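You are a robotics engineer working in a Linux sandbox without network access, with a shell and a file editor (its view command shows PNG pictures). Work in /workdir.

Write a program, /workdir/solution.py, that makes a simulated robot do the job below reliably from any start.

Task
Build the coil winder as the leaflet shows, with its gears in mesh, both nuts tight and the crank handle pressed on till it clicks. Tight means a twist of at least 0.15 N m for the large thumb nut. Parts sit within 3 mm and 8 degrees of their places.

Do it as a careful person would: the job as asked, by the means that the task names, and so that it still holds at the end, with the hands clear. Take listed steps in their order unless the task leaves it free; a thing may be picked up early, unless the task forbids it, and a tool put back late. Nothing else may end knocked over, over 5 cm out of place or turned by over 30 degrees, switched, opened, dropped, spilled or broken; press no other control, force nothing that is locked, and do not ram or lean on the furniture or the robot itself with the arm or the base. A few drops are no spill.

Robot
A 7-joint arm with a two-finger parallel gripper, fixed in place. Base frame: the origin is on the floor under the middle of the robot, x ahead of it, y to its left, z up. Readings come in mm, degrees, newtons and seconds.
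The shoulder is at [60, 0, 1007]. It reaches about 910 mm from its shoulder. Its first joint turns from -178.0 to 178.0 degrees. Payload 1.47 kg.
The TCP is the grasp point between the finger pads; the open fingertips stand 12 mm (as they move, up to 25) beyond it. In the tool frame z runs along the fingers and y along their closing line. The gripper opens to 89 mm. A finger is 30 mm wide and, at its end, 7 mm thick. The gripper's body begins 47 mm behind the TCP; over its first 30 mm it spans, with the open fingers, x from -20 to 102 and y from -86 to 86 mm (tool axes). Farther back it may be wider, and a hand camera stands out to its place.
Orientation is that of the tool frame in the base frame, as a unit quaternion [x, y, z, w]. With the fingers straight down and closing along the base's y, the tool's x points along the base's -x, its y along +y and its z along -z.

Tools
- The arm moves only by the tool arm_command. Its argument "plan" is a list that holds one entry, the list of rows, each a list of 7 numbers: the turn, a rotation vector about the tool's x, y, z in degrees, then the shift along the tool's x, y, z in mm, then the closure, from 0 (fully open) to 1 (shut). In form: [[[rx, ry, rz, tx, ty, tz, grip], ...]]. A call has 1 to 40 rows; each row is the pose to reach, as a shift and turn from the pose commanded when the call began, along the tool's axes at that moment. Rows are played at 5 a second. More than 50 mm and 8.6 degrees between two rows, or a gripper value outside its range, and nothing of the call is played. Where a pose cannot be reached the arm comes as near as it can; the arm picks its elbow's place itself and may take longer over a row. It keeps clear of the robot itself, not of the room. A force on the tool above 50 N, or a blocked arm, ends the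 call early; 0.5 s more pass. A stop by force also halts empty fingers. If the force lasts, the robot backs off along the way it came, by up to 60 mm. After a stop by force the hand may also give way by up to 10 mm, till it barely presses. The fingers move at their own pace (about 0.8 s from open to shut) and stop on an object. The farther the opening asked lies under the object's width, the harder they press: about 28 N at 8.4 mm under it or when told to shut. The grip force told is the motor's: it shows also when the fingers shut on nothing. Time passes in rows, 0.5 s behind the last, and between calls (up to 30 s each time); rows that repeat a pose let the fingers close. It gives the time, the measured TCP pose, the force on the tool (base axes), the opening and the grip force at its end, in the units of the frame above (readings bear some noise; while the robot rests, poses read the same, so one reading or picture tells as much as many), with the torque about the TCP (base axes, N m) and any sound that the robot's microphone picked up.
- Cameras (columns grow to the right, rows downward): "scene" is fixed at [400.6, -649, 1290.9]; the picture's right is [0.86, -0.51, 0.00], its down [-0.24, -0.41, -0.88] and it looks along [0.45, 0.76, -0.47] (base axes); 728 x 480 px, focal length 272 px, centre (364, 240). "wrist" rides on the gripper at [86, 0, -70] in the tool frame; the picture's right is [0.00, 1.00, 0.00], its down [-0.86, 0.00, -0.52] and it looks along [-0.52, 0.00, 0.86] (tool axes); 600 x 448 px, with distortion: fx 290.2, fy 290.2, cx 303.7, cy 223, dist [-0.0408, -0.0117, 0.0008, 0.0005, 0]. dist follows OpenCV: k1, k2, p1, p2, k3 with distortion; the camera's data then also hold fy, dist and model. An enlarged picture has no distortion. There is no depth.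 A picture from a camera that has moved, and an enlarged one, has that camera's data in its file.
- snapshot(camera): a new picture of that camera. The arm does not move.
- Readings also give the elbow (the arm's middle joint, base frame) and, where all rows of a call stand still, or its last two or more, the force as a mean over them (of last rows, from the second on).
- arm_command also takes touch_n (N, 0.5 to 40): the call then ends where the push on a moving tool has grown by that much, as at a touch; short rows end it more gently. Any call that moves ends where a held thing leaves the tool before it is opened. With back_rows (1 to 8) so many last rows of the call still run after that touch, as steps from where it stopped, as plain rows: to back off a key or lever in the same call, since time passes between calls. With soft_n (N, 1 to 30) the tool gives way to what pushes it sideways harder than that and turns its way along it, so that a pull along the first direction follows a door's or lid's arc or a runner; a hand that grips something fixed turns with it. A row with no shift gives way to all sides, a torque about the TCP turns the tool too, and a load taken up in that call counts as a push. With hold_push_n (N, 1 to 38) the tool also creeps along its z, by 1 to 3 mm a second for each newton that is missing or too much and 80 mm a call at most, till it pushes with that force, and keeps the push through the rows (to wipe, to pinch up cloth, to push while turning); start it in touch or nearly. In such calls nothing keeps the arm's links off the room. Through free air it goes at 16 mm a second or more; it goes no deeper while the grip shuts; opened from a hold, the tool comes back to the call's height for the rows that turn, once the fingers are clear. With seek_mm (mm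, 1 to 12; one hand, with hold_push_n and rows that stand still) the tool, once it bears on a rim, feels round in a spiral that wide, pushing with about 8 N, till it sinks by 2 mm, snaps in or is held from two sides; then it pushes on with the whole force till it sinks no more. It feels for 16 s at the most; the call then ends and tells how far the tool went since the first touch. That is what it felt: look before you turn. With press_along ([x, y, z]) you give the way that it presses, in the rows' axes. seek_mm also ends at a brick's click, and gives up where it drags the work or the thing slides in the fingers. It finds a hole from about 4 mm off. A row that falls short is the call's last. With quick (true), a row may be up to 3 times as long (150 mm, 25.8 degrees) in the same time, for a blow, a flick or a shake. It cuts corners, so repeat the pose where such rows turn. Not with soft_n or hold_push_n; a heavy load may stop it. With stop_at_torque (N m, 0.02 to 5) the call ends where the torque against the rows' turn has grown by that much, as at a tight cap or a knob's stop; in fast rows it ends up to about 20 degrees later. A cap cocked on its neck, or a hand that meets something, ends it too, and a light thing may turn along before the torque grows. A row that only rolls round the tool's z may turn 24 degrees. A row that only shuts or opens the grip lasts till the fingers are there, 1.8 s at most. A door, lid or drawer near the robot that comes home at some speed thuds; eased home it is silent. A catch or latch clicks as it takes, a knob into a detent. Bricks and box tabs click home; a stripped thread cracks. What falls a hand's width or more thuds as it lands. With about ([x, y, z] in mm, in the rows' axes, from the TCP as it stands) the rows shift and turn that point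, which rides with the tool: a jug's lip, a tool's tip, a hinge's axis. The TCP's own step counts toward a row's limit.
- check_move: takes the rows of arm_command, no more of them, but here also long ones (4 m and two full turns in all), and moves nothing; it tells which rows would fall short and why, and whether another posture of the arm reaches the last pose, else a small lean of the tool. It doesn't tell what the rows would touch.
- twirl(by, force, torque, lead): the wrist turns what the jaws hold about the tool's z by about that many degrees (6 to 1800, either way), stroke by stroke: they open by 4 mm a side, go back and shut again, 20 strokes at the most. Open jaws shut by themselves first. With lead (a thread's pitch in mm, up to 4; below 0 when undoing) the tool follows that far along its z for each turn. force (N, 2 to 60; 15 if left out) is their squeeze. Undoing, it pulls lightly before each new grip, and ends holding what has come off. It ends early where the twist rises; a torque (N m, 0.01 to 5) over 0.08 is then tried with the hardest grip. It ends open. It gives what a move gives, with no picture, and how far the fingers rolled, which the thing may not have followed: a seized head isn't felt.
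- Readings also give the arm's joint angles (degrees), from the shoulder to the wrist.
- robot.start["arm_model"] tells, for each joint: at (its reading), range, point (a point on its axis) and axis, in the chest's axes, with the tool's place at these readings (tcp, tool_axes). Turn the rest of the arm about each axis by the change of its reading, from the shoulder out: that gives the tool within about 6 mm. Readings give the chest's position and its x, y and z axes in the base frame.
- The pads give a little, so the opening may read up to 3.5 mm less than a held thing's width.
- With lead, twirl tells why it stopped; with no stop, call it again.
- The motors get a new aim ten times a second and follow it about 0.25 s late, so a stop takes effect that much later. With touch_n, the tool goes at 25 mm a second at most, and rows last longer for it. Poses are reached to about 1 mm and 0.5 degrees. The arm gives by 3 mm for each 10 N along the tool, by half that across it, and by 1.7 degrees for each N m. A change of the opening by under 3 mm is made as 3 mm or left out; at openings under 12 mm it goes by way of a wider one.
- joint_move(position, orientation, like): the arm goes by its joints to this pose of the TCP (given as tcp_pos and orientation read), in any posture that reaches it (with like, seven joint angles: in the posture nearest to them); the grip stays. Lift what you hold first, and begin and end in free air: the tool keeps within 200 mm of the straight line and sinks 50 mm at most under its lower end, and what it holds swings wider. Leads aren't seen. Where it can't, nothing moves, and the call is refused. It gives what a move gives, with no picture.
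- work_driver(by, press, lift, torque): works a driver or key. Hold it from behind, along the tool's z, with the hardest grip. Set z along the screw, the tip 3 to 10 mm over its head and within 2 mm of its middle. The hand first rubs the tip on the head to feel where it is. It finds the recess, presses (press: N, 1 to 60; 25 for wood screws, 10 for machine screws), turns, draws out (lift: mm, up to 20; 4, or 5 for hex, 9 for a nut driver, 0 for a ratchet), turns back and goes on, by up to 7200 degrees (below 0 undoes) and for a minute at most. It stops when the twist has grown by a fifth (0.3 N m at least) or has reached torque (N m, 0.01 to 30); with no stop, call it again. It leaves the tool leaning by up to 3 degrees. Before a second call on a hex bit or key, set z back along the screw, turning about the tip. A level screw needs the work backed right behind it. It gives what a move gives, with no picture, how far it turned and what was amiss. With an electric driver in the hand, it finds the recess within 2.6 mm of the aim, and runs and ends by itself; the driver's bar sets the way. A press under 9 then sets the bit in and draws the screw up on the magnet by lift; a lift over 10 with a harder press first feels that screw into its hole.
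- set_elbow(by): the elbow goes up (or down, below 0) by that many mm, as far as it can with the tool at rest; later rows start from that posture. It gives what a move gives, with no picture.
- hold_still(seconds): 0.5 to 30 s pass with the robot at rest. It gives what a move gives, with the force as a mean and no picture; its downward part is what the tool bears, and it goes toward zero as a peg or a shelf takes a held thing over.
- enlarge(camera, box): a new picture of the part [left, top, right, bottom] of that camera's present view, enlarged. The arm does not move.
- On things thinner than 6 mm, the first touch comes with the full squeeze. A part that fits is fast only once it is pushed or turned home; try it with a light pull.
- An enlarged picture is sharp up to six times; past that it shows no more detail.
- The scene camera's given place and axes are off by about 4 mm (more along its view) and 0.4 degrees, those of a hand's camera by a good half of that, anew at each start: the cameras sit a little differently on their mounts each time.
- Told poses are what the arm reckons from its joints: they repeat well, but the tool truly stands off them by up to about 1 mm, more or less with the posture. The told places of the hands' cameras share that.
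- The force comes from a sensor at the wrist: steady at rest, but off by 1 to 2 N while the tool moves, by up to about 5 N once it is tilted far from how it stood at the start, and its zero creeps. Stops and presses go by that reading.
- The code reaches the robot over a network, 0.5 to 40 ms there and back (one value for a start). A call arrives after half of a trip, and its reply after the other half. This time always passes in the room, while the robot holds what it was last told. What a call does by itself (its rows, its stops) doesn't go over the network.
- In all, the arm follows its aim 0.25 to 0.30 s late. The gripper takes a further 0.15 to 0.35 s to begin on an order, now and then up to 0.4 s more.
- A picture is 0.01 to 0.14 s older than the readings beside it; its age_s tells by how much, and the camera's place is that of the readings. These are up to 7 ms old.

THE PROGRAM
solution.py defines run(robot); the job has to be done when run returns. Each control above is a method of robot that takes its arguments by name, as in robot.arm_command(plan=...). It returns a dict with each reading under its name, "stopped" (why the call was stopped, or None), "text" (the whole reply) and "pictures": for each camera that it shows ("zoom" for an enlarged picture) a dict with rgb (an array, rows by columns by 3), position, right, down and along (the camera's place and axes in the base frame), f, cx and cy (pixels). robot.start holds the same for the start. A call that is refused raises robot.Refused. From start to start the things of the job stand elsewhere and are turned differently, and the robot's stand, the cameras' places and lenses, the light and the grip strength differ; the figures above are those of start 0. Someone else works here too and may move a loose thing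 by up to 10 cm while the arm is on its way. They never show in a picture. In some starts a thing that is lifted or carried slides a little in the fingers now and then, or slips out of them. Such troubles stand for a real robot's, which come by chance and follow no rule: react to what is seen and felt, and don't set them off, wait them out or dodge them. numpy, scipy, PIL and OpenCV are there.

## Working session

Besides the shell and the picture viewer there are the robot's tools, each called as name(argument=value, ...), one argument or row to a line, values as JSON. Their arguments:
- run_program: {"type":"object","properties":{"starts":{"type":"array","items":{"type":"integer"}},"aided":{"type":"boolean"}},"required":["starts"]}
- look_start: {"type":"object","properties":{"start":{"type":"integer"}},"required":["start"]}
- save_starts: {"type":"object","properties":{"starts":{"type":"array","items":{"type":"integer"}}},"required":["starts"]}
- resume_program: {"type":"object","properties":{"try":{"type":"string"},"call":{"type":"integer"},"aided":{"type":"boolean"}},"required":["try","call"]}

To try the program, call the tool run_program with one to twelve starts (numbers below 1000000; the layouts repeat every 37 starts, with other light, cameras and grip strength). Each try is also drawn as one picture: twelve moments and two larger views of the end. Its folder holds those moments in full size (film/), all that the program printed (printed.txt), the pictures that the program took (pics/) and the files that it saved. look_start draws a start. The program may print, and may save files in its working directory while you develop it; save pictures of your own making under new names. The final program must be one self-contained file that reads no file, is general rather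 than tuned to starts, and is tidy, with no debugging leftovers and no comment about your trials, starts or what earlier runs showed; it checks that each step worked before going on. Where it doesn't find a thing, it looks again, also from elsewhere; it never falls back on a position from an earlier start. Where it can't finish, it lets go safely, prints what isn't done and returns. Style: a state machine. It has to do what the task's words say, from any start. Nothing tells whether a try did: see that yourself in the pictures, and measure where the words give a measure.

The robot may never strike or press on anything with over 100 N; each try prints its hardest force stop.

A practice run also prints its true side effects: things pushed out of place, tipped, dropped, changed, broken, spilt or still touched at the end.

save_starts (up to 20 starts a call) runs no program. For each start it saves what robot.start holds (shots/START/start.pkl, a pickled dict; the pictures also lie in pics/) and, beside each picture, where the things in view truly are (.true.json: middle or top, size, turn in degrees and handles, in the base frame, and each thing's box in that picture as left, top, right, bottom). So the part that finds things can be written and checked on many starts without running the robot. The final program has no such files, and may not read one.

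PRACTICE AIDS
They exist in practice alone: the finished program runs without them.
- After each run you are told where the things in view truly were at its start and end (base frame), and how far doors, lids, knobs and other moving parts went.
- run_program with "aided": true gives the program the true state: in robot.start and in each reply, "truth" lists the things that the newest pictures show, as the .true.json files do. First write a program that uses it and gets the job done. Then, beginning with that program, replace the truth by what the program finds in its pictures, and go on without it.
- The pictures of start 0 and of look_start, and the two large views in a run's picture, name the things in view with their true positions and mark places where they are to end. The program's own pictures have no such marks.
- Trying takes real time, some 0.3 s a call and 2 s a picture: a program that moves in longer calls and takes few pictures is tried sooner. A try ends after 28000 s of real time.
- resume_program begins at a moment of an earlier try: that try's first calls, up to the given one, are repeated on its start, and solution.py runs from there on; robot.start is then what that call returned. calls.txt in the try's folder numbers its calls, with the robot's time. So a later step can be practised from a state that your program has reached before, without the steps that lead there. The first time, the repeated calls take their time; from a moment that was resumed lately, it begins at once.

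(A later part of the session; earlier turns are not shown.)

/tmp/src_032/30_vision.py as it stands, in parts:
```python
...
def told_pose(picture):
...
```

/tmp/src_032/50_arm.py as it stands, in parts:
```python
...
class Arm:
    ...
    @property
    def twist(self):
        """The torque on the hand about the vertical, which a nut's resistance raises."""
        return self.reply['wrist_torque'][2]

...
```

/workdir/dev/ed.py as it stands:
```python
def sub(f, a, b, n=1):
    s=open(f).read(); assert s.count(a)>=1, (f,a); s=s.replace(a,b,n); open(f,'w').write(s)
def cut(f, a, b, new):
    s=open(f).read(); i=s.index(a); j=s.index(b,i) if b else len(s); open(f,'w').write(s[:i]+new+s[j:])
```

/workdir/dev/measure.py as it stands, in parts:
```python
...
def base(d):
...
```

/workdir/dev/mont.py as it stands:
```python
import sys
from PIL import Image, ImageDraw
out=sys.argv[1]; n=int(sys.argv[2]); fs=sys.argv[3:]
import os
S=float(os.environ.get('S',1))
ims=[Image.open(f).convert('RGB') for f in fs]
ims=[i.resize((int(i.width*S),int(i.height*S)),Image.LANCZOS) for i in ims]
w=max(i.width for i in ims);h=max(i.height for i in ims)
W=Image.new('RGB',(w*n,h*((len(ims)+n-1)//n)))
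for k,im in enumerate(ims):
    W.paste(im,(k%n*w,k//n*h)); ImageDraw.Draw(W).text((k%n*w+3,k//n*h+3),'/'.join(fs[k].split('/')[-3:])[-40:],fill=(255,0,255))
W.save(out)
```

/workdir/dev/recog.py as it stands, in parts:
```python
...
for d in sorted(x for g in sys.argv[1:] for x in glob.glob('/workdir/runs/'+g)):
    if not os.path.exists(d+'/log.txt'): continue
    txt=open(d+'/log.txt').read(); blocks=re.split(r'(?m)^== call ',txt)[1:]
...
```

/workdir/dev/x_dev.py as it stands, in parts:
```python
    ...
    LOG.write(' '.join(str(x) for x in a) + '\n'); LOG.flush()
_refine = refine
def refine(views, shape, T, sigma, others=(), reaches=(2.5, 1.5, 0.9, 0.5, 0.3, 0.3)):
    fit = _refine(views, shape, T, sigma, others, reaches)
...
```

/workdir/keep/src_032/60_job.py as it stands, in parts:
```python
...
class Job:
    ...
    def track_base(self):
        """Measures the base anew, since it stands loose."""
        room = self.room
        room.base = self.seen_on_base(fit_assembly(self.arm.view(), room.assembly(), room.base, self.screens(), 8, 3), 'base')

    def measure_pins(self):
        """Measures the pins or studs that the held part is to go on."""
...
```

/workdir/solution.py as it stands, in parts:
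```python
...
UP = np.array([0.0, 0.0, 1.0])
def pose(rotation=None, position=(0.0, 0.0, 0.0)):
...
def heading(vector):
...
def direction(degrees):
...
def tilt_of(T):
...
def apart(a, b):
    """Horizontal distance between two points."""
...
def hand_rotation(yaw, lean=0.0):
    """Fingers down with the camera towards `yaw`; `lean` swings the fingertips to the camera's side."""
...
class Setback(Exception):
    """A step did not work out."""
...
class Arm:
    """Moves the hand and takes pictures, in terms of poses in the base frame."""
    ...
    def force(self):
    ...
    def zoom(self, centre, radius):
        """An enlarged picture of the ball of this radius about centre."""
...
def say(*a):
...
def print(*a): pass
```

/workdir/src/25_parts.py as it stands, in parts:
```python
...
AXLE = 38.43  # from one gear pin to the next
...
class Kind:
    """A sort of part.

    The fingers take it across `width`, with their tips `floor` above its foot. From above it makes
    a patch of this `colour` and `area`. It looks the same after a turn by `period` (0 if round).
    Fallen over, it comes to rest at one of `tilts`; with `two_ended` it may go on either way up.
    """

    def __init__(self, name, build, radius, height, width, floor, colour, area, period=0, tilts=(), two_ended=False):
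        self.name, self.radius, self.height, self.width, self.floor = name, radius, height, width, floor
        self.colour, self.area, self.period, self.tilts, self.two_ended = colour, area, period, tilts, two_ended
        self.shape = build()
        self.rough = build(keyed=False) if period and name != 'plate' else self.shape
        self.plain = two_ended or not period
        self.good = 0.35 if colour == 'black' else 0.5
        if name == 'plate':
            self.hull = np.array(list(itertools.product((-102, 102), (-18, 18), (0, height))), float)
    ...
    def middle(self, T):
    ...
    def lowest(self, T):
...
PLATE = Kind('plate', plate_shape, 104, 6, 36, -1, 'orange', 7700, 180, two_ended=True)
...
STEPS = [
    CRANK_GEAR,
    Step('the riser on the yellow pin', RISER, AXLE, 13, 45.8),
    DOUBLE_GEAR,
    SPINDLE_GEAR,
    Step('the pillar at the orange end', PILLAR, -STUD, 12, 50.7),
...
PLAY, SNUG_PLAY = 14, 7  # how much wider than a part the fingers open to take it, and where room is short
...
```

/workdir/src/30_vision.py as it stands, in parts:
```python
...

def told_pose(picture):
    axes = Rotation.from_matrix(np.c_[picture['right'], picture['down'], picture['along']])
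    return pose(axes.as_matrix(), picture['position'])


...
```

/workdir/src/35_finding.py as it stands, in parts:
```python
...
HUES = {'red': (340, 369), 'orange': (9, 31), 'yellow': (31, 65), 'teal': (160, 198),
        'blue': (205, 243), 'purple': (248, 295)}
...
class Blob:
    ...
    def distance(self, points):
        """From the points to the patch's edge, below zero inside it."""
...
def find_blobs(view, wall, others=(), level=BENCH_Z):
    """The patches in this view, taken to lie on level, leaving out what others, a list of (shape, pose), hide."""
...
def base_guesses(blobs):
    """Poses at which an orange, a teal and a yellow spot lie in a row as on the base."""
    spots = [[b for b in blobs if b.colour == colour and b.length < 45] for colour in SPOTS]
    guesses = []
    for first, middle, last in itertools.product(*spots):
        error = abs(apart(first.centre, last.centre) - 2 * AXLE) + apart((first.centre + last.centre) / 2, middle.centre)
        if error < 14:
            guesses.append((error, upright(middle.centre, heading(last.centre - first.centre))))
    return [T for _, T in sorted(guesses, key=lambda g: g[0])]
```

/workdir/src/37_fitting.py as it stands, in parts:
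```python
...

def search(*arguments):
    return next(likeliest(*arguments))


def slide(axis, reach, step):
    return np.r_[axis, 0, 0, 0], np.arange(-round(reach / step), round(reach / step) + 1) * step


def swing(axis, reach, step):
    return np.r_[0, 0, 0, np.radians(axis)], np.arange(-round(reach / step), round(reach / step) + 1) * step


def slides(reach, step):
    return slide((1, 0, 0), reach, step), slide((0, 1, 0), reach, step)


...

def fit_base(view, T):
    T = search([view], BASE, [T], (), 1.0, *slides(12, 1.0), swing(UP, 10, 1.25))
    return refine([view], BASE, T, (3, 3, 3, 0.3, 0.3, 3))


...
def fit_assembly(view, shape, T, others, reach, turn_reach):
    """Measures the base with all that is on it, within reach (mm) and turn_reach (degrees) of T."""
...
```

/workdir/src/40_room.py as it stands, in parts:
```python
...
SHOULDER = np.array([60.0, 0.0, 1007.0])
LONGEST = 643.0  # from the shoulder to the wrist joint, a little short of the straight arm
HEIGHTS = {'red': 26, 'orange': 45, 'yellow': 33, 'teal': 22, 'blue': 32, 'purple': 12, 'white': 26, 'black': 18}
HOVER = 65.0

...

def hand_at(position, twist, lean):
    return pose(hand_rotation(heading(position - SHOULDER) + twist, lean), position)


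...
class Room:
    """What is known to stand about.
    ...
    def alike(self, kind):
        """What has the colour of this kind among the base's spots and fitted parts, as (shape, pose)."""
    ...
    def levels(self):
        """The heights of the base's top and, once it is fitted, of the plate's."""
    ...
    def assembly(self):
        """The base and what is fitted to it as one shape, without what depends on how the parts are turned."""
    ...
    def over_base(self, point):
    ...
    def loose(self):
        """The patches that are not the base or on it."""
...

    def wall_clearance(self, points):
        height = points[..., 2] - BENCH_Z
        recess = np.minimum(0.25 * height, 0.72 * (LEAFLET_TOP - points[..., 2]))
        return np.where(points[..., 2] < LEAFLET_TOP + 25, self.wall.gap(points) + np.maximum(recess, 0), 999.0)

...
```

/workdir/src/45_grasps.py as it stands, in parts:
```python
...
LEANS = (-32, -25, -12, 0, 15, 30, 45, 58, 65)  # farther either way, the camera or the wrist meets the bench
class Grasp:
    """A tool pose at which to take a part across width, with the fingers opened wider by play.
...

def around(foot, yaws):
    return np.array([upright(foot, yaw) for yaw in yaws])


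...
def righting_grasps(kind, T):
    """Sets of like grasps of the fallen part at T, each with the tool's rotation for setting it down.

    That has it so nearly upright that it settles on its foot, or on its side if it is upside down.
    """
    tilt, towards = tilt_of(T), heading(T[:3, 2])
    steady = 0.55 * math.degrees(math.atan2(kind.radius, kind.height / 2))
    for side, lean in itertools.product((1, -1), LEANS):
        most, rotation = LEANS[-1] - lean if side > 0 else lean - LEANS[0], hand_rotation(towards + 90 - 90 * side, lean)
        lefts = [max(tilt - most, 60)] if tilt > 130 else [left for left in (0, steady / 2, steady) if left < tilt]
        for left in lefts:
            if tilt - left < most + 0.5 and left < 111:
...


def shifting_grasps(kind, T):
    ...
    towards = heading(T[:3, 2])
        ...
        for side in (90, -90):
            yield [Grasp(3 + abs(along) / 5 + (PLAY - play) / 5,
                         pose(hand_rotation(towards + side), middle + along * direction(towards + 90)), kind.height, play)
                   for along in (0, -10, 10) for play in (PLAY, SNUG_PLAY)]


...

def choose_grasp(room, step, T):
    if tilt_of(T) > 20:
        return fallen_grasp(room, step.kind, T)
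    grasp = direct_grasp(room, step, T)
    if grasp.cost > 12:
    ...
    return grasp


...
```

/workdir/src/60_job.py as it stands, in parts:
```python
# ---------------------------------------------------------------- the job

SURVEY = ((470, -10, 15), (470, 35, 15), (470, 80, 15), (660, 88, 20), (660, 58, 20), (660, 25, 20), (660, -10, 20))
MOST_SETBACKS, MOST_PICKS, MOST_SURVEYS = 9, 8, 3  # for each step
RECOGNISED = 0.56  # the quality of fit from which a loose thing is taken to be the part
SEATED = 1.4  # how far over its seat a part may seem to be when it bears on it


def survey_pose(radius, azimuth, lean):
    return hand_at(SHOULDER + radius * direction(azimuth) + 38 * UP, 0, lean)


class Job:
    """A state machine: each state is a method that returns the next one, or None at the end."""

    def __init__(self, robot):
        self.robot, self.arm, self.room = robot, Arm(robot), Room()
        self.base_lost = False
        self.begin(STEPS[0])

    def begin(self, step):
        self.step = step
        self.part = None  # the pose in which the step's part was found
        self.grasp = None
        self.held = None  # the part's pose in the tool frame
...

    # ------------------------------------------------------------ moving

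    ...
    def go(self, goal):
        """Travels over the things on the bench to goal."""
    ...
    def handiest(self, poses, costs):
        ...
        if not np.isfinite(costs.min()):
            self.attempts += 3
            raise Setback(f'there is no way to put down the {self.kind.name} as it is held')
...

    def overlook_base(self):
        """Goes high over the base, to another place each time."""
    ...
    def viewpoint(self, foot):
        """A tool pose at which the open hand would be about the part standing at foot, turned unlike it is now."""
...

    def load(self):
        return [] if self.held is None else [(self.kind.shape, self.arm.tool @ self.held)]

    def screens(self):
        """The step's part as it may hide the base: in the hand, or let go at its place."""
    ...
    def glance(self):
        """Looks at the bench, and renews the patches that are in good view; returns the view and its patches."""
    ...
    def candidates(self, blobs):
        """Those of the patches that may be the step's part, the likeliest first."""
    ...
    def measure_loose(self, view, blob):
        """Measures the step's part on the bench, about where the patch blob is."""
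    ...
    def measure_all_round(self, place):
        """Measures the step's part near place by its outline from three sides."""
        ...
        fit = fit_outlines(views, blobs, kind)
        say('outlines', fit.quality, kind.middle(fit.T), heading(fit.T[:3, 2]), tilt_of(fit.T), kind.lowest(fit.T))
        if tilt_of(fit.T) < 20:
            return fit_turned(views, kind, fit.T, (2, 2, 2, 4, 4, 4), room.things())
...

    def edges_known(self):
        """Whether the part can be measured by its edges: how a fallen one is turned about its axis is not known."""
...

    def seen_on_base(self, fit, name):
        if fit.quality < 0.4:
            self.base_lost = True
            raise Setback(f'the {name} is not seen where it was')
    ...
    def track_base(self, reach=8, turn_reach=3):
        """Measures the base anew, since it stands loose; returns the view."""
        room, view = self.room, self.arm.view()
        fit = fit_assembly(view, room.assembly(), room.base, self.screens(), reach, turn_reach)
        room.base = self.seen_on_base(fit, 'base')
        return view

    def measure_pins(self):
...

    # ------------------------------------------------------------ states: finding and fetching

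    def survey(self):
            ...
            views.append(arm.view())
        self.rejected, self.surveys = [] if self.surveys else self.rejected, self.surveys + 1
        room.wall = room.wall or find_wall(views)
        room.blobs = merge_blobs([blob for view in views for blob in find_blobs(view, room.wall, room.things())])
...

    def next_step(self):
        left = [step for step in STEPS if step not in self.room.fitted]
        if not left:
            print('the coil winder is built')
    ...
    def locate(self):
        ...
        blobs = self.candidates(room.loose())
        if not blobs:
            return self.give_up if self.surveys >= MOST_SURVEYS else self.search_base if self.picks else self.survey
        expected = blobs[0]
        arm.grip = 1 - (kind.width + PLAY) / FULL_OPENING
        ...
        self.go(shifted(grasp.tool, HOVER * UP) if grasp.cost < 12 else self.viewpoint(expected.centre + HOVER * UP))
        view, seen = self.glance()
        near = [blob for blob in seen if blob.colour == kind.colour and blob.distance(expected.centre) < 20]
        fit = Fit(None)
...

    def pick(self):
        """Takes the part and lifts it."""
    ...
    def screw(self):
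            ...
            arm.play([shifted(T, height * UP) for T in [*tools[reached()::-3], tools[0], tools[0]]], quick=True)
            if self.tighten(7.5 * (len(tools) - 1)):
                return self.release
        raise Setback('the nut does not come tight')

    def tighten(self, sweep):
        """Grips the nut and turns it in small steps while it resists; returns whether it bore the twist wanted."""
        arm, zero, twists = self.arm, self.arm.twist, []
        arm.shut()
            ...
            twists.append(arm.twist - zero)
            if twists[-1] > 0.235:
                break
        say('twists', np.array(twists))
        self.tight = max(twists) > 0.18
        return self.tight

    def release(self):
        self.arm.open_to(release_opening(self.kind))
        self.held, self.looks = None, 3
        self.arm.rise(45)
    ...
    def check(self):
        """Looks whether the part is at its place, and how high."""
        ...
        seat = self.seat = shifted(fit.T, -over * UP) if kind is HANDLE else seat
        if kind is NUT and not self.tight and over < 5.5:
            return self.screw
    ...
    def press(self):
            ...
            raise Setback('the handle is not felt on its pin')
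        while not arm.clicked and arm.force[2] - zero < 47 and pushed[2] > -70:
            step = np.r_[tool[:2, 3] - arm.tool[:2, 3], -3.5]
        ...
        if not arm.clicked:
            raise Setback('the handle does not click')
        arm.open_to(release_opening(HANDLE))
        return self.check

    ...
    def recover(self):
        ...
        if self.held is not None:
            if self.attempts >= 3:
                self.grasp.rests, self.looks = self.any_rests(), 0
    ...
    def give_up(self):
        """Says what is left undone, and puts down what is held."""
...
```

```bash
cd /workdir && cat > src/00_head.py <<'P'
"""Builds the coil winder of the leaflet.

The kit is described by its shapes. Its parts are found by their colours in the wrist camera's pictures, and measured
by fitting the shapes' edges to enlarged pictures. The state machine Job takes each of STEPS through these states:

    survey -> find_base -> next_step -> locate -> pick -> aim -> insert -> release -> check -> next_step ... -> retire

A part that lies fallen or awkwardly goes pick -> set_down -> locate first. A nut goes insert -> screw -> release, the
handle check -> press -> check. A state whose outcome is not seen or felt raises a Setback, which leads to recover, and
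from there to looking again (inspect, locate, search_base, refind_base, survey) or, after too many, to give_up.
"""
import functools
import itertools
import math

import cv2
import numpy as np
from scipy.optimize import least_squares
from scipy.spatial.distance import cdist
from scipy.spatial.transform import Rotation
P
python3 - <<'P'
exec(open('dev/ed.py').read())
s = open('src/60_job.py').read()
i = s.index('    # ------------------------------------------------------------ moving')
j = s.index('    # ------------------------------------------------------------ states: finding and fetching')
helpers, states = s[i:j], s[j:]
open('src/55_fitter.py', 'w').write('''# ---------------------------------------------------------------- moving and looking

SURVEY = ((470, -10, 15), (470, 35, 15), (470, 80, 15), (660, 88, 20), (660, 58, 20), (660, 25, 20), (660, -10, 20))
RECOGNISED = 0.56  # the quality of fit from which a loose thing is taken to be the part


def survey_pose(radius, azimuth, lean):
    return hand_at(SHOULDER + radius * direction(azimuth) + 38 * UP, 0, lean)


class Fitter:
    """What is known about the step in hand, and the moves and looks of which the job's states are made."""

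    def __init__(self, robot):
        self.robot, self.arm, self.room = robot, Arm(robot), Room()
        self.base_lost = False
        self.begin(STEPS[0])

    def begin(self, step):
        self.step = step
        self.part = None  # the pose in which the step's part was found
        self.grasp = None
        self.held = None  # the part's pose in the tool frame
        self.seat = None  # the pose that the part is to have
        self.hold = None  # the tool's pose on the part
        self.looks = 0  # how often the part is still to be looked for at its place, if it is missed
        self.twist = 0.0  # what the nut has borne (N m)
        self.rejected = []  # where patches proved not to be the part
        self.setbacks = self.picks = self.surveys = 0
        self.attempts = self.presses = 0  # since the part was last picked

''' + helpers.rstrip() + '\n')
open('src/60_job.py', 'w').write('''# ---------------------------------------------------------------- the job

MOST_SETBACKS, MOST_PICKS, MOST_SURVEYS = 9, 8, 3  # for each step
MOST_ATTEMPTS = 3  # to fit a part, before it is put down and taken anew
SEATED = 1.4  # how far over its seat a part may seem to be when it bears on it
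TIGHT, AMPLY_TIGHT = 0.18, 0.235  # N m: the least twist that is accepted for a nut, and the one aimed at
HARDEST_PRESS = 47.0  # N


class Job(Fitter):
    """The state machine: each state is a method that returns the next one, or None at the end."""

    def advance(self, state):
        """Runs a state; a refused call and a fit that degenerates are setbacks like any other."""
        try:
            return state()
        except (Setback, self.robot.Refused, ValueError) as trouble:
            print(f'setback: {trouble}')
            self.setbacks += 1
            if state in (self.give_up, self.retire):
                return self.retire if state == self.give_up else None
            return self.recover if self.setbacks <= MOST_SETBACKS else self.give_up

''' + states)
F, J = 'src/55_fitter.py', 'src/60_job.py'
sub(F, "self.attempts += 3", "self.attempts = math.inf")
sub(F, "        say('outlines', fit.quality, kind.middle(fit.T), heading(fit.T[:3, 2]), tilt_of(fit.T), kind.lowest(fit.T))\n", "")
sub(F, '''    def edges_known(self):''', '''    def identify(self, expected, view, seen):
        """The pose of the step's part at the patch expected, or None; seen are the patches of a view from near by."""
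        kind = self.kind
        near = self.candidates([blob for blob in seen if blob.distance(expected.centre) < 20])
        for blob in [blob for blob in near if blob.doubt < 2][:1] + [expected]:
            fit = self.measure_loose(view, blob)
            if fit.quality >= RECOGNISED:
                return fit.T
        if near and kind.colour in HUES and kind is not PLATE:
            fit = self.measure_all_round(expected.centre)
        return fit.T if fit.quality >= RECOGNISED else None

    def edges_known(self):''')
sub(F, '''        """Measures the base anew, since it stands loose; returns the view."""
        room, view = self.room, self.arm.view()
        fit = fit_assembly(view, room.assembly(), room.base, self.screens(), reach, turn_reach)
        room.base = self.seen_on_base(fit, 'base')
        return view
''', '''        """Measures the base anew, since it stands loose."""
        room = self.room
        fit = fit_assembly(self.arm.view(), room.assembly(), room.base, self.screens(), reach, turn_reach)
        room.base = self.seen_on_base(fit, 'base')
''')
sub(F, '''    def seen_on_base(self, fit, name):
''', '''    def seen_on_base(self, fit, name):
        """The pose that was measured for the base or something on it, unless that was not there."""
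''')
sub(F, '''    def load(self):
''', '''    def load(self):
        """What the hand holds, as a list of (shape, pose)."""
''')
sub(J, '''        self.rejected, self.surveys = [] if self.surveys else self.rejected, self.surveys + 1
''', '''        if self.surveys:
            self.rejected = []
        self.surveys += 1
''')
cut(J, "        view, seen = self.glance()\n        near = [blob", "    def pick(self):", '''        self.part = self.identify(expected, *self.glance())
        if self.part is None:
            self.rejected.append(expected.centre)
            return self.locate
        return self.pick

    def search_base(self):
        """Looks whether the part has fallen onto the base, and measures it there."""
        arm, room, kind = self.arm, self.room, self.kind
        self.overlook_base()
        self.track_base()
        view = arm.zoom(room.base[:3, 3] + 20 * UP, 125)
        blobs = [blob for level in room.levels() for blob in find_blobs(view, room.wall, room.alike(kind), level)
                 if room.over_base(blob.centre)]
        for blob in self.candidates(blobs)[:4]:
            self.go(self.viewpoint(blob.centre + HOVER * UP))
            view = arm.view()
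            self.part = self.identify(blob, view, find_blobs(view, room.wall, room.alike(kind), blob.centre[2]))
            if self.part is not None:
                return self.pick
        return self.survey

''')
sub(J, '''        if not blobs:
            return self.give_up if self.surveys >= MOST_SURVEYS else self.search_base if self.picks else self.survey
''', '''        if not blobs and self.surveys >= MOST_SURVEYS:
            return self.give_up
        if not blobs:
            return self.search_base if self.picks else self.survey
''')
import re
s = open(J).read()
s = re.sub(r'\n *say\(.*', '', s)
open(J, 'w').write(s)
sub(J, '''    def next_step(self):
        left =''', '''    def next_step(self):
        """Begins the first of the steps that are not done."""
        left =''')
sub(J, '''            if self.tighten(7.5 * (len(tools) - 1)):
                return self.release
''', '''            self.twist = self.tighten(7.5 * (len(tools) - 1))
            if self.twist >= TIGHT:
                print(f'{self.step.name} is tight at {self.twist:.2f} N m')
                return self.release
''')
s = open(J).read()
i, j = s.index('    def tighten(self, sweep):'), s.index('    def release(self):')
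tighten = s[i:j]
open(J, 'w').write(s[:i] + s[j:])
tighten = tighten.replace("returns whether it bore the twist wanted.", "returns the most twist that it bore.").replace("twists[-1] > 0.235", "twists[-1] > AMPLY_TIGHT")
tighten = tighten.replace("        self.tight = max(twists) > 0.18\n        return self.tight\n", "        return max(twists)\n")
sub(F, "    def overlook_base(self):", tighten + "    def overlook_base(self):")
sub(F, "is taken to be the part\n", "is taken to be the part\nTIGHT, AMPLY_TIGHT = 0.18, 0.235  # N m: the least twist that is accepted for a nut, and the one aimed at\n")
sub(J, "TIGHT, AMPLY_TIGHT = 0.18, 0.235  # N m: the least twist that is accepted for a nut, and the one aimed at\n", "")
sub(J, "not self.tight and over", "self.twist < TIGHT and over")
sub(J, "arm.force[2] - zero < 47 and", "arm.force[2] - zero < HARDEST_PRESS and")
sub(J, "if self.attempts >= 3:", "if self.attempts >= MOST_ATTEMPTS:")
sub(J, '''    def release(self):
''', '''    def release(self):
        """Lets go of the part at its place, and rises."""
''')
sub(J, "            raise Setback('the handle does not click')\n", "            raise Setback('the handle does not click')\n        print('the handle has clicked home')\n")
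sub('src/35_finding.py', "        error = abs(apart(first.centre, last.centre) - 2 * AXLE) + apart((first.centre + last.centre) / 2, middle.centre)\n",
    "        error = abs(apart(first.centre, last.centre) - 2 * AXLE)\n        error += apart((first.centre + last.centre) / 2, middle.centre)\n")
G = 'src/45_grasps.py'
sub(G, "        most, rotation = LEANS[-1] - lean if side > 0 else lean - LEANS[0], hand_rotation(towards + 90 - 90 * side, lean)\n",
    "        rotation = hand_rotation(towards + 90 - 90 * side, lean)\n        most = LEANS[-1] - lean if side > 0 else lean - LEANS[0]\n")
sub(G, '''            yield [Grasp(3 + abs(along) / 5 + (PLAY - play) / 5,
                         pose(hand_rotation(towards + side), middle + along * direction(towards + 90)), kind.height, play)
                   for along in (0, -10, 10) for play in (PLAY, SNUG_PLAY)]
''', '''            rotation, across = hand_rotation(towards + side), direction(towards + 90)
            yield [Grasp(3 + (abs(along) + PLAY - play) / 5, pose(rotation, middle + along * across), kind.height, play)
                   for along in (0, -10, 10) for play in (PLAY, SNUG_PLAY)]
''')
sub(G, '''def choose_grasp(room, step, T):
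''', '''def choose_grasp(room, step, T):
    """How to take the step's part at T: straight to its place if that is handy, or else to a rest on the bench."""
''')
sub(G, '''def around(foot, yaws):
''', '''def around(foot, yaws):
    """Upright poses at foot, one for each of the yaws."""
''')
T = 'src/37_fitting.py'
sub(T, '''def search(*arguments):
''', '''def search(*arguments):
    """The first of the likeliest poses."""
''')
sub(T, '''def slide(axis, reach, step):
''', '''def slide(axis, reach, step):
    """A sweep along the axis, in mm."""
''')
sub(T, '''def swing(axis, reach, step):
''', '''def swing(axis, reach, step):
    """A sweep about the axis, in degrees."""
''')
sub(T, '''def slides(reach, step):
''', '''def slides(reach, step):
    """The two sweeps that cover a level square."""
''')
sub(T, '''def fit_base(view, T):
''', '''def fit_base(view, T):
    """Measures the bare base near T."""
''')
sub('src/30_vision.py', '''def told_pose(picture):
''', '''def told_pose(picture):
    """The camera's pose as the robot tells it."""
''')
sub('src/25_parts.py', '''it may go on either way up.
    """''', '''it may go on either way up.
    `rough` is its shape without what depends on how it is turned, `hull` a set of points around it,
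    `spots` the balls (middle, radius) to enlarge for measuring it, and `good` the quality of a true fit.
    """''')
sub('src/40_room.py', "HEIGHTS = {", "# the most that a thing of each colour stands over the bench\nHEIGHTS = {")
sub('src/40_room.py', "HOVER = 65.0", "HOVER = 65.0  # how far over a grasp the hand looks before it goes down")
sub('src/40_room.py', '''def hand_at(position, twist, lean):
''', '''def hand_at(position, twist, lean):
    """The tool pose at position that has these hand angles."""
''')
sub('src/40_room.py', '''    def wall_clearance(self, points):
''', '''    def wall_clearance(self, points):
        """How far the points are in front of the leaflets, which lean back from their feet."""
''')
P
dev/build.sh && awk 'length>120{print FILENAME": "FNR": "length}' solution.py; grep -n 'say(' solution.py; python3 - <<'P'
import ast,re,collections
s=open('/workdir/solution.py').read(); t=ast.parse(s)
words=collections.Counter(re.findall(r'[A-Za-z_]\w*', re.sub(r'""".*?"""|#[^\n]*','',s,flags=re.S)))
for n in ast.walk(t):
    if isinstance(n,(ast.FunctionDef,ast.ClassDef)) and words[n.name]<2: print('unused def',n.name)
    if isinstance(n,ast.FunctionDef):
        st={x.id for x in ast.walk(n) if isinstance(x,ast.Name) and isinstance(x.ctx,ast.Store)}|{a.arg for a in n.args.args}
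        ld={x.id for x in ast.walk(n) if isinstance(x,ast.Name) and isinstance(x.ctx,ast.Load)}
        u=st-ld-{'_','self'}
        if u: print('unused local',n.name,u)
    if isinstance(n,ast.Attribute) and isinstance(n.ctx,ast.Store) and words[n.attr]<2: print('unused attr',n.attr)
for n in t.body:
    if isinstance(n,ast.Assign):
        for x in ast.walk(n):
            if isinstance(x,ast.Name) and isinstance(x.ctx,ast.Store) and words[x.id]<2: print('unused const',x.id)
P
```

```text
2109 solution.py
```

```bash
cd /workdir && sed -i 's/self\.twist/self.torque/g; s/arm\.twist/arm.torque/g; s/\btwists\b/torques/g' src/55_fitter.py src/60_job.py && sed -i 's/    def twist(self):/    def torque(self):/' src/50_arm.py && grep -n 'torque' src/*.py | cut -c1-170 && dev/build.sh && awk 'length>120{print FILENAME": "FNR": "length}' solution.py; dev/build.sh dev/x_dev.py dev/x_base.py
```

```text
src/50_arm.py:47:    def torque(self):
src/50_arm.py:48:        """The torque on the hand about the vertical, which a nut's resistance raises."""
src/50_arm.py:49:        return self.reply['wrist_torque'][2]
src/55_fitter.py:28:        self.torque = 0.0  # what the nut has borne (N m)
src/55_fitter.py:91:        arm, zero, torques = self.arm, self.arm.torque, []
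src/55_fitter.py:95:        while len(torques) < 3 or max(torques[-3:]) > 0.05 and len(torques) < min(sweep, 100) // 3:
src/55_fitter.py:97:            torques.append(arm.torque - zero)
src/55_fitter.py:98:            if torques[-1] > AMPLY_TIGHT:
src/55_fitter.py:100:        return max(torques)
src/60_job.py:209:            arm.play([shifted(T, z * UP) for T, z in zip(tools[first:], sinking)], stop_at_torque=0.12)
src/60_job.py:214:            self.torque = self.tighten(7.5 * (len(tools) - 1))
src/60_job.py:215:            if self.torque >= TIGHT:
src/60_job.py:216:                print(f'{self.step.name} is tight at {self.torque:.2f} N m')
src/60_job.py:246:        if kind is NUT and self.torque < TIGHT and over < 5.5:
2109 solution.py
2250 solution.py
```

run_program(
  starts=[127,128,149,150],
  aided=true,
)

```text
start 127: the program ran to its end; ended at 549 s after 299 calls; force stops 0; side effects: none; picture: runs/034_start127/film.png
truly, at the start (base frame, mm): winder base middle [612.0, 288.0, 755.0], turned -98.0 degrees; orange crank gear middle [448.0, 574.0, 752.0], turned 155.0 degrees; teal double gear middle [640.0, 572.0, 741.0], turned 88.0 degrees; purple riser middle [441.0, 218.0, 736.0], turned 149.0 degrees; yellow spindle gear middle [470.0, 472.0, 746.0], turned -43.0 degrees; walnut top plate middle [629.0, -50.0, 745.0], turned -91.0 degrees; white pillar middle [644.0, 124.0, 743.0], turned 27.0 degrees; white pillar middle [449.0, 423.0, 743.0], turned -32.0 degrees; red hand wheel middle [549.0, 67.0, 743.0], turned -112.0 degrees; blue bobbin middle [429.0, 10.0, 746.0], turned 136.0 degrees; large thumb nut middle [511.0, 284.0, 737.0], turned 159.0 degrees; large thumb nut middle [501.0, -29.0, 737.0], turned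 -178.0 degrees; black crank handle middle [532.0, -126.0, 739.0], turned -134.0 degrees; plate rest middle [629.0, -50.0, 736.0], turned -91.0 degrees; red fuse middle [589.0, -270.0, 747.0], turned -90.0 degrees; nylon standoff middle [470.0, -305.0, 736.0], turned -90.0 degrees
truly, at the end (base frame, mm): winder base middle [612.0, 288.0, 755.0], turned -98.0 degrees; orange crank gear middle [618.0, 326.0, 766.0], turned 141.0 degrees; teal double gear middle [612.0, 288.0, 754.0], turned 103.0 degrees; purple riser middle [607.0, 250.0, 750.0], turned 120.0 degrees; yellow spindle gear middle [620.0, 227.0, 753.0], turned -55.0 degrees; walnut top plate middle [629.0, -50.0, 745.0], turned -91.0 degrees; white pillar middle [644.0, 124.0, 743.0], turned 27.0 degrees; white pillar middle [449.0, 423.0, 743.0], turned -32.0 degrees; red hand wheel middle [549.0, 67.0, 743.0], turned -112.0 degrees; blue bobbin middle [429.0, 10.0, 746.0], turned 136.0 degrees; large thumb nut middle [511.0, 284.0, 737.0], turned 159.0 degrees; large thumb nut middle [501.0, -29.0, 737.0], turned -178.0 degrees; black crank handle middle [532.0, -126.0, 739.0], turned -134.0 degrees; plate rest middle [629.0, -50.0, 736.0], turned -91.0 degrees; turntable leaflet middle [821.0, 15.0, 863.0], turned 90.0 degrees; winder leaflet middle [819.0, 440.0, 863.0], turned -90.0 degrees

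start 128: the program ran to its end; ended at 986 s after 528 calls; force stops 0; side effects: none; picture: runs/034_start128/film.png
truly, at the start (base frame, mm): winder base middle [547.0, 190.0, 755.0], turned 19.0 degrees; orange crank gear middle [503.0, 522.0, 752.0], turned -174.0 degrees; teal double gear middle [608.0, 599.0, 741.0], turned 178.0 degrees; purple riser middle [584.0, 365.0, 736.0], turned -143.0 degrees; yellow spindle gear middle [602.0, 492.0, 746.0], turned -38.0 degrees; walnut top plate middle [672.0, -42.0, 745.0], turned -82.0 degrees; white pillar middle [410.0, 411.0, 743.0], turned -79.0 degrees; white pillar middle [676.0, 321.0, 743.0], turned 139.0 degrees; red hand wheel middle [444.0, 349.0, 743.0], turned -78.0 degrees; blue bobbin middle [601.0, 34.0, 746.0], turned -91.0 degrees; large thumb nut middle [527.0, 9.0, 737.0], turned -154.0 degrees; large thumb nut middle [575.0, -21.0, 737.0], turned 20.0 degrees; black crank handle middle [536.0, 68.0, 739.0], turned 107.0 degrees; plate rest middle [672.0, -42.0, 736.0], turned -82.0 degrees; red fuse middle [589.0, -270.0, 747.0], turned -90.0 degrees; nylon standoff middle [470.0, -305.0, 736.0], turned -90.0 degrees
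truly, at the end (base frame, mm): winder base middle [547.0, 190.0, 755.0], turned 19.0 degrees; orange crank gear middle [511.0, 178.0, 766.0], turned 140.0 degrees; teal double gear middle [547.0, 191.0, 754.0], turned -59.0 degrees; yellow spindle gear middle [583.0, 203.0, 772.0], turned -47.0 degrees; walnut top plate middle [547.0, 191.0, 771.0], turned 19.0 degrees; red hand wheel middle [511.0, 178.0, 789.0], turned -100.0 degrees; blue bobbin middle [710.0, 85.0, 748.0], turned -160.0 degrees; large thumb nut middle [529.0, 8.0, 737.0], turned -153.0 degrees; large thumb nut middle [515.0, -140.0, 737.0], turned -39.0 degrees; black crank handle middle [569.0, 45.0, 739.0], turned 106.0 degrees; plate rest middle [673.0, -42.0, 736.0], turned -82.0 degrees; turntable leaflet middle [821.0, 15.0, 863.0], turned 90.0 degrees

start 149: the program ran to its end; ended at 803 s after 460 calls; force stops 0; side effects: none; picture: runs/034_start149/film.png
truly, at the start (base frame, mm): winder base middle [510.0, 204.0, 755.0], turned -123.0 degrees; orange crank gear middle [187.0, 451.0, 752.0], turned 42.0 degrees; teal double gear middle [444.0, 320.0, 741.0], turned 26.0 degrees; purple riser middle [329.0, 507.0, 736.0], turned -166.0 degrees; yellow spindle gear middle [315.0, 455.0, 746.0], turned -113.0 degrees; walnut top plate middle [729.0, 125.0, 745.0], turned -41.0 degrees; white pillar middle [333.0, 343.0, 743.0], turned 89.0 degrees; white pillar middle [516.0, 378.0, 743.0], turned -94.0 degrees; red hand wheel middle [642.0, 94.0, 743.0], turned 139.0 degrees; blue bobbin middle [570.0, 39.0, 746.0], turned -63.0 degrees; large thumb nut middle [422.0, 406.0, 737.0], turned -16.0 degrees; large thumb nut middle [600.0, -47.0,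 737.0], turned 169.0 degrees; black crank handle middle [702.0, 49.0, 739.0], turned 118.0 degrees; winder leaflet middle [512.0, 572.0, 863.0], turned -46.0 degrees
truly, at the end (base frame, mm): winder base middle [511.0, 204.0, 755.0], turned -123.0 degrees; orange crank gear middle [532.0, 236.0, 766.0], turned -4.0 degrees; teal double gear middle [511.0, 204.0, 754.0], turned -23.0 degrees; yellow spindle gear middle [490.0, 172.0, 772.0], turned -132.0 degrees; walnut top plate middle [511.0, 204.0, 771.0], turned 57.0 degrees; red hand wheel middle [642.0, 94.0, 743.0], turned 139.0 degrees; blue bobbin middle [570.0, 39.0, 746.0], turned -63.0 degrees; large thumb nut middle [565.0, 367.0, 742.0], turned 174.0 degrees; large thumb nut middle [526.0, 401.0, 741.0], turned 43.0 degrees; black crank handle middle [702.0, 49.0, 739.0], turned 118.0 degrees; plate rest middle [729.0, 124.0, 736.0], turned -41.0 degrees; turntable leaflet middle [818.0, 273.0, 863.0], turned 135.0 degrees

start 150: the program ran to its end; ended at 601 s after 381 calls; force stops 0; side effects: none; picture: runs/034_start150/film.png
truly, at the start (base frame, mm): winder base middle [568.0, 217.0, 755.0], turned -96.0 degrees; orange crank gear middle [490.0, 407.0, 752.0], turned -112.0 degrees; teal double gear middle [601.0, 541.0, 741.0], turned -33.0 degrees; purple riser middle [365.0, 396.0, 736.0], turned 142.0 degrees; yellow spindle gear middle [407.0, 272.0, 746.0], turned 169.0 degrees; walnut top plate middle [597.0, -22.0, 745.0], turned -81.0 degrees; white pillar middle [450.0, 99.0, 743.0], turned -8.0 degrees; white pillar middle [411.0, 533.0, 743.0], turned 82.0 degrees; red hand wheel middle [498.0, -87.0, 743.0], turned 30.0 degrees; blue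 bobbin middle [390.0, -179.0, 746.0], turned -79.0 degrees; large thumb nut middle [452.0, 192.0, 737.0], turned 28.0 degrees; large thumb nut middle [414.0, -72.0, 737.0], turned 174.0 degrees; black crank handle middle [500.0, -3.0, 739.0], turned -127.0 degrees; winder leaflet middle [769.0, 390.0, 863.0], turned -90.0 degrees; plate rest middle [597.0, -22.0, 736.0], turned -81.0 degrees
truly, at the end (base frame, mm): winder base middle [568.0, 217.0, 755.0], turned -96.0 degrees; orange crank gear middle [572.0, 255.0, 766.0], turned -95.0 degrees; teal double gear middle [568.0, 217.0, 754.0], turned -36.0 degrees; yellow spindle gear middle [564.0, 179.0, 772.0], turned -137.0 degrees; walnut top plate middle [597.0, -22.0, 745.0], turned -81.0 degrees; white pillar middle [577.0, 304.0, 755.0], turned 157.0 degrees; white pillar middle [730.0, 157.0, 742.0], turned -84.0 degrees; red hand wheel middle [498.0, -87.0, 743.0], turned 30.0 degrees; blue bobbin middle [390.0, -179.0, 746.0], turned -79.0 degrees; large thumb nut middle [452.0, 192.0, 737.0], turned 28.0 degrees; large thumb nut middle [414.0, -72.0, 737.0], turned 174.0 degrees; black crank handle middle [500.0, -3.0, 739.0], turned -127.0 degrees; winder leaflet middle [769.0, 390.0, 863.0], turned -90.0 degrees; plate rest middle [597.0, -22.0, 736.0], turned -81.0 degrees; turntable leaflet middle [771.0, -35.0, 863.0], turned 90.0 degrees
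```

```bash
cd /workdir && grep -h 'RESULT' runs/034_*/log.txt -H | sed 's#runs/034_start##; s#/log.txt##' | cut -c1-150; for s in 127 128 149 150; do echo "=== $s"; awk '/DROPPED/{buf=""} {buf=buf"\n"$0} END{print buf}' runs/034_start$s/log.txt | grep 'DROPPED\|SETB\|PART\|^==\|Trace\|Error' | cut -c1-110 | awk '/^==/{printf "%s ", $5; next} {print}' | head -30; done; tail -n 12 runs/034_start1{27,49}/printed.txt
```

```text
127:RESULT FAILED yellow gear None setbacks 4 dropped 0 ([60.0, 15.0, 23.0], 110)
128:RESULT ok wheel ([-35.0, 97.0, 7.0], 163) setbacks 2 secs 279
128:RESULT ok wheel ([-96.0, -141.0, 21.0], 17) setbacks 2 secs 159
128:RESULT FAILED bobbin ([118.0, -154.0, 18.0], 90) setbacks 9 dropped 866.3 ([119.0, -154.0, 18.0], 90)
149:RESULT ok nut ([-167.0, -45.0, 12.0], 146) setbacks 3 secs 141
149:RESULT FAILED nut ([-167.0, -43.0, 12.0], 146) setbacks 7 dropped 477.3 ([-166.0, -45.0, 12.0], 146)
150:RESULT ok pillar ([-105.0, -18.0, 21.0], 91) setbacks 2 secs 69
150:RESULT ok pillar ([-180.0, -13.0, 9.0], 90) setbacks 2 secs 60
150:RESULT FAILED pillar ([45.0, 166.0, 12.0], 90) setbacks 2 dropped 417.9 ([-88.0, -0.0, 25.0], 180)
=== 127
survey find_base next_step locate pick aim insert release check next_step locate pick aim insert release check next_step locate pick aim insert release check next_step locate pick aim recover inspect check recover locate locate search_base pick recover locate search_base survey locate locate search_base survey locate locate locate locate locate search_base pick recover locate search_base survey locate locate locate locate locate locate locate give_up retire === 128
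DROPPED bobbin [-21. -19.   0.] ([118.0, -154.0, 18.0], 90)
recover inspect check recover locate search_base survey locate pick PART bobbin [ 119. -153.   19.] 91 true ([119.0, -154.0, 18.0], 90)
recover locate pick PART bobbin [ 119. -153.   18.] 90 true ([119.0, -154.0, 18.0], 90)
recover locate pick PART bobbin [ 119. -153.   18.] 90 true ([119.0, -154.0, 18.0], 90)
recover locate pick PART bobbin [ 119. -153.   18.] 90 true ([119.0, -154.0, 18.0], 90)
recover locate pick PART bobbin [ 119. -153.   18.] 90 true ([119.0, -154.0, 18.0], 90)
recover locate pick PART bobbin [ 119. -153.   18.] 90 true ([119.0, -154.0, 18.0], 90)
recover locate pick PART bobbin [ 119. -153.   18.] 90 true ([119.0, -154.0, 18.0], 90)
recover locate pick PART bobbin [ 119. -153.   18.] 90 true ([119.0, -154.0, 18.0], 90)
give_up retire === 149
DROPPED nut [-100.  -22.    0.] ([-167.0, -43.0, 12.0], 146)
recover inspect check recover locate pick PART nut [-172.  -95.   11.] 90 true ([-173.0, -95.0, 11.0], 90)
recover locate search_base survey locate locate search_base survey locate locate locate locate pick PART nut [-167.  -44.    9.] 32 true ([-166.0, -44.0, 12.0], 146)
recover locate pick PART nut [-172.  -96.   11.] 90 true ([-173.0, -96.0, 11.0], 90)
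recover locate locate locate search_base survey locate locate locate locate pick PART nut [-167.  -44.    8.] 29 true ([-166.0, -45.0, 12.0], 146)
recover locate pick PART nut [-172.  -96.   12.] 90 true ([-173.0, -96.0, 11.0], 90)
recover locate give_up retire === 150
DROPPED pillar [100.   9.   0.] ([45.0, 166.0, 12.0], 90)
recover inspect check recover locate search_base survey locate locate locate locate locate locate locate search_base survey locate locate locate locate locate search_base survey locate locate locate give_up retire ==> runs/034_start127/printed.txt <==

==> runs/034_start149/printed.txt <==
```

```bash
cd /workdir && sed -i '/^def print(\*a): pass/d' dev/x_base.py && python3 - <<'P'
exec(open('dev/ed.py').read())
sub('dev/x_dev.py', "_refine = refine\n", "def print(*a): say(*[str(x).replace('setback:', 'SETBACK') for x in a])\n_refine = refine\n")
P
for s in 127 128 149 150; do echo $s; grep -n '^== .* pick' runs/034_start$s/log.txt | tail -3; ls runs/034_start$s/pics/*.png | tail -1; done; sed -n '/^== call .* search_base/,$p' runs/034_start127/log.txt | grep -v 'TEXT' | head -32 | cut -c1-150;  sed -n '/DROPPED bobbin/,$p' runs/034_start128/log.txt | grep 'touch_n' | cut -c1-150
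```

```text
127
137:== call 101 t=152.1 pick the yellow gear on the riser
192:== call 141 t=219.4 pick the yellow gear on the riser
286:== call 233 t=412.2 pick the yellow gear on the riser
runs/034_start127/pics/338_zoom.png
128
720:== call 511 t=962.1 pick the bobbin on the yellow gear
734:== call 518 t=970.5 pick the bobbin on the yellow gear
748:== call 525 t=979.0 pick the bobbin on the yellow gear
runs/034_start128/pics/578_zoom.png
149
627:== call 393 t=665.5 pick the nut at the orange end
738:== call 446 t=777.6 pick the nut at the orange end
757:== call 453 t=791.2 pick the nut at the orange end
runs/034_start149/pics/506_wrist.png
150
314:== call 210 t=327.9 pick the pillar at the orange end
341:== call 229 t=360.5 pick the pillar at the orange end
388:== call 253 t=395.4 pick the pillar at the yellow end
runs/034_start150/pics/421_zoom.png
== call 128 t=189.7 search_base the yellow gear on the riser
  #129  {} rows=12 t=192.9 p=[535.5, 305.0, 950.5] F=[0.2, 1.2, -0.6] M=[-0.17, 0.01, -0.06] w=30.1 q=[30, 6, 2, 119, 0, 34, 0] 
 fit065 refined q=0.76 n=967 d=[ 0.33  0.3   0.   -0.   -0.    0.03] at=[613.8  288.21 729.99] yaw=-98.7 tilt=0.0
 fit066 refined q=0.76 n=967 d=[-0.67 -0.68  0.   -0.   -0.    0.02] at=[613.81 288.23 729.99] yaw=-98.7 tilt=0.0
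  #132  {} rows=15 t=196.7 p=[621.4, 226.0, 843.8] F=[0.1, -0.2, -0.5] M=[0.03, 0.02, -0.01] w=30.1 q=[18, 33, 4, 92, -3, 55, -56] 
 fit067 fit_turned q=0.20 n=214 d=[-0.12 -0.05 -0.01  0.    0.    1.07] at=[612.34 232.45 741.99] yaw=-12.4 tilt=0.0
 fit068 fit_turned q=0.19 n=215 d=[ 0.08  0.02 -0.38 -0.    0.    0.21] at=[612.54 232.52 741.62] yaw=45.2 tilt=0.0
  #135  {} rows=40 t=205.5 p=[621.6, 226.1, 852.1] F=[-0.4, -0.2, -0.4] M=[0.02, -0.05, -0.01] w=30.1 q=[45, 36, -30, 91, 20, 59, 108] 
  #136  {} rows=2 t=206.4 p=[621.7, 226.1, 852.1] F=[-0.1, 0.0, -0.3] M=[0.0, 0.0, -0.01] w=30.1 q=[45, 36, -30, 91, 20, 59, 108] 
  #138  {} rows=29 t=212.8 p=[621.2, 226.3, 852.4] F=[-0.1, 0.0, -0.3] M=[-0.01, -0.02, -0.01] w=30.1 q=[28, 32, -7, 92, 4, 56, -2] 
  #140  {} rows=30 t=219.4 p=[621.2, 226.2, 852.2] F=[-0.1, -0.2, -0.2] M=[0.02, -0.01, 0.0] w=30.1 q=[10, 33, 14, 91, -10, 57, -114] 
== call 141 t=219.4 pick the yellow gear on the riser
== call 141 t=219.4 recover the yellow gear on the riser
  #142  {} rows=2 t=220.9 p=[621.2, 226.2, 852.2] F=[-0.1, 0.2, -0.4] M=[-0.03, -0.02, 0.0] w=30.1 q=[10, 33, 14, 91, -10, 57, -114] 
  #143  {} rows=2 t=221.9 p=[621.2, 226.2, 852.2] F=[-0.1, -0.1, -0.1] M=[0.02, -0.01, 0.0] w=30.1 q=[10, 33, 14, 91, -10, 57, -114] 
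  #144 hold_still {'seconds': 2} rows= t=224.4 p=[621.2, 226.2, 852.2] F=[-0.5, -0.2, -0.4] M=[0.02, -0.07, 0.0] w=30.1 q=[10, 33, 14, 91, -10, 57, -1
== call 145 t=224.4 locate the yellow gear on the riser
== call 145 t=224.4 search_base the yellow gear on the riser
  #146  {} rows=29 t=230.8 p=[534.0, 246.1, 950.0] F=[0.2, 1.0, -0.9] M=[-0.12, -0.01, -0.04] w=30.1 q=[20, 1, 8, 126, 0, 33, 0] 
 fit069 refined q=0.78 n=980 d=[ 0.63  0.07  0.    0.   -0.    0.01] at=[614.43 288.27 729.99] yaw=-98.6 tilt=0.0
 fit070 refined q=0.80 n=980 d=[-0.34  0.09  0.    0.   -0.    0.02] at=[614.47 288.3  729.99] yaw=-98.6 tilt=0.0
  #149  {} rows=16 t=234.8 p=[621.4, 224.5, 843.9] F=[-0.2, -0.2, -0.4] M=[0.02, -0.02, 0.0] w=30.1 q=[16, 33, 7, 92, -5, 55, -55] 
 fit071 fit_turned q=0.23 n=217 d=[ 0.01 -0.07  0.1   0.   -0.    1.14] at=[612.68 232.43 742.1 ] yaw=-10.9 tilt=0.0
 fit072 fit_turned q=0.20 n=216 d=[ 0.18 -0.    0.13  0.    0.   -0.33] at=[612.86 232.49 742.13] yaw=43.2 tilt=0.0
== call 151 t=234.8 survey the yellow gear on the riser
  #152  {} rows=12 t=237.9 p=[621.3, 224.4, 1089.6] F=[-0.1, 0.1, -0.7] M=[-0.01, -0.02, -0.01] w=88.8 q=[17, 30, 8, 55, -4, 94, -56] 
  #153 joint_move {} rows= t=239.9 p=[522.0, -82.0, 1090.1] F=[-0.1, 0.9, -0.6] M=[-0.13, -0.04, -0.04] w=88.8 q=[-9, -14, -1, 116, 0, 63, 0] 
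  #154  {} rows=3 t=241.1 p=[523.3, -81.4, 1045.0] F=[-0.3, 0.9, -0.7] M=[-0.14, -0.06, -0.03] w=88.8 q=[-9, -13, -1, 123, 0, 56, 0] 
  #156  {} rows=17 t=245.0 p=[446.1, 270.6, 1044.6] F=[0.1, 0.7, -0.4] M=[-0.11, 0.01, -0.03] w=88.8 q=[14, -14, 20, 122, 6, 56, -4] 
  #158  {} rows=17 t=248.9 p=[141.8, 463.7, 1045.5] F=[0.5, 0.3, -0.2] M=[-0.04, 0.08, 0.01] w=88.8 q=[36, -17, 39, 122, 14, 57, -11] 
  #160  {} rows=10 t=251.5 p=[83.8, 659.3, 1045.6] F=[0.7, 0.3, 0.2] M=[-0.06, 0.1, 0.03] w=88.8 q=[53, 27, 45, 83, -24, 58, 14] 
  #162  {} rows=16 t=255.2 p=[410.9, 560.1, 1045.6] F=[0.5, 0.6, -0.2] M=[-0.09, 0.07, 0.0] w=88.8 q=[30, 25, 36, 83, -18, 58, 10] 
```

```bash
cd /workdir && sed -n 720,734p runs/034_start128/log.txt | cut -c1-220; sed -n 757,770p runs/034_start149/log.txt | cut -c1-220; ls runs/034_start149/fit*refined.jpg | tail -1; S=0.8 python3 dev/mont.py /tmp/m1.png 3 runs/034_start127/fit067_fit_turned.jpg $(ls runs/034_start128/pics/*wrist.png | tail -1) $(ls runs/034_start149/pics/*wrist.png | tail -1) $(ls runs/034_start150/fit*refined.jpg | tail -1) $(ls runs/033_start124/pics/*wrist.png | tail -1) $(ls runs/033_start129/fit*refined.jpg | tail -1)
```

```text
== call 511 t=962.1 pick the bobbin on the yellow gear
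PART bobbin [ 119. -153.   18.] 90 true ([119.0, -154.0, 18.0], 90)
== call 511 t=962.1 recover the bobbin on the yellow gear
  #512  {} rows=2 t=965.3 p=[649.3, 86.3, 839.6] F=[-0.2, -0.3, 0.6] M=[0.03, -0.04, -0.02] w=52.2 q=[-4, 32, 15, 95, -9, 54, 14] 
  #513  {} rows=2 t=966.3 p=[649.5, 86.2, 840.7] F=[-0.3, -0.1, 0.3] M=[0.0, -0.04, -0.02] w=52.2 q=[-4, 32, 15, 95, -9, 54, 14] 
  #514 hold_still {'seconds': 2} rows= t=968.8 p=[649.4, 86.2, 840.6] F=[-0.2, -0.1, 0.4] M=[0.0, -0.04, -0.02] w=52.2 q=[-4, 32, 15, 95, -9, 54, 14] 
    TEXT [None] mean force: [-0.31, -0.07, 0.4] | gripper_force: 0.2
== call 515 t=968.8 locate the bobbin on the yellow gear
  #516  {} rows=4 t=970.5 p=[648.6, 86.5, 840.7] F=[-0.1, -0.2, 0.5] M=[0.02, -0.02, -0.01] w=52.2 q=[-4, 32, 14, 95, -10, 54, 14] 
 fit219 fit_turned q=0.14 n=140 d=[-0.35  0.33  0.13  0.   -0.   -0.44] at=[706.21  86.56 730.13] yaw=2.6 tilt=0.0
 fit220 fit_turned q=0.11 n=139 d=[ 0.17  0.19 -0.09  0.   -0.    0.24] at=[706.13  86.42 729.91] yaw=33.2 tilt=0.0
 fit221 fit_fallen q=0.90 n=181 d=[ 0.8   0.01 -0.49 -0.04 -0.01  2.17] at=[715.71  70.42 748.51] yaw=-69.7 tilt=90.0
 fit222 fit_fallen q=0.47 n=186 d=[-0.84 -0.96 -0.16 -1.4  -0.5   1.95] at=[717.07  70.45 748.84] yaw=-69.4 tilt=91.5
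 fit223 fit_fallen q=0.44 n=187 d=[ 1.3  -0.59  0.56 -2.59 -0.96  2.63] at=[717.22  66.82 749.56] yaw=-68.3 tilt=92.8
== call 518 t=970.5 pick the bobbin on the yellow gear
== call 453 t=791.2 pick the nut at the orange end
PART nut [-172.  -96.   12.] 90 true ([-173.0, -96.0, 11.0], 90)
== call 453 t=791.2 recover the nut at the orange end
  #454  {} rows=2 t=793.6 p=[478.1, 353.1, 826.8] F=[-0.3, -0.5, -0.3] M=[0.07, -0.06, 0.01] w=37.6 q=[36, 24, 4, 109, -2, 47, 42] 
  #455  {} rows=2 t=794.5 p=[478.1, 353.0, 828.0] F=[-0.3, -0.4, -0.6] M=[0.05, -0.06, 0.0] w=37.6 q=[36, 24, 4, 109, -2, 47, 42] 
  #456 hold_still {'seconds': 2} rows= t=797.0 p=[478.0, 353.0, 827.9] F=[-0.2, -0.2, -0.5] M=[0.03, -0.03, 0.01] w=37.6 q=[36, 24, 4, 109, -2, 47, 42] 
    TEXT [None] mean force: [-0.31, -0.25, -0.49] | gripper_force: 0.1
== call 457 t=797.0 locate the nut at the orange end
== call 457 t=797.0 give_up the nut at the orange end
RESULT FAILED nut ([-167.0, -43.0, 12.0], 146) setbacks 7 dropped 477.3 ([-166.0, -45.0, 12.0], 146)
== call 457 t=797.0 retire the nut at the orange end
  #458  {} rows=2 t=798.5 p=[478.0, 353.0, 827.9] F=[-0.3, -0.2, -0.4] M=[0.03, -0.06, 0.01] w=43.6 q=[36, 24, 4, 109, -2, 47, 42] 
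  #459  {} rows=4 t=799.8 p=[478.1, 352.8, 857.9] F=[-0.5, -0.3, -0.5] M=[0.05, -0.09, 0.0] w=43.6 q=[36, 22, 4, 108, -2, 51, 42] 
  #460  {} rows=14 t=803.2 p=[474.6, 132.0, 950.2] F=[-0.8, -0.4, -0.8] M=[0.07, -0.15, 0.02] w=43.6 q=[28, -18, -10, 145, -6, 33, 4] 
runs/034_start149/fit304_refined.jpg
```

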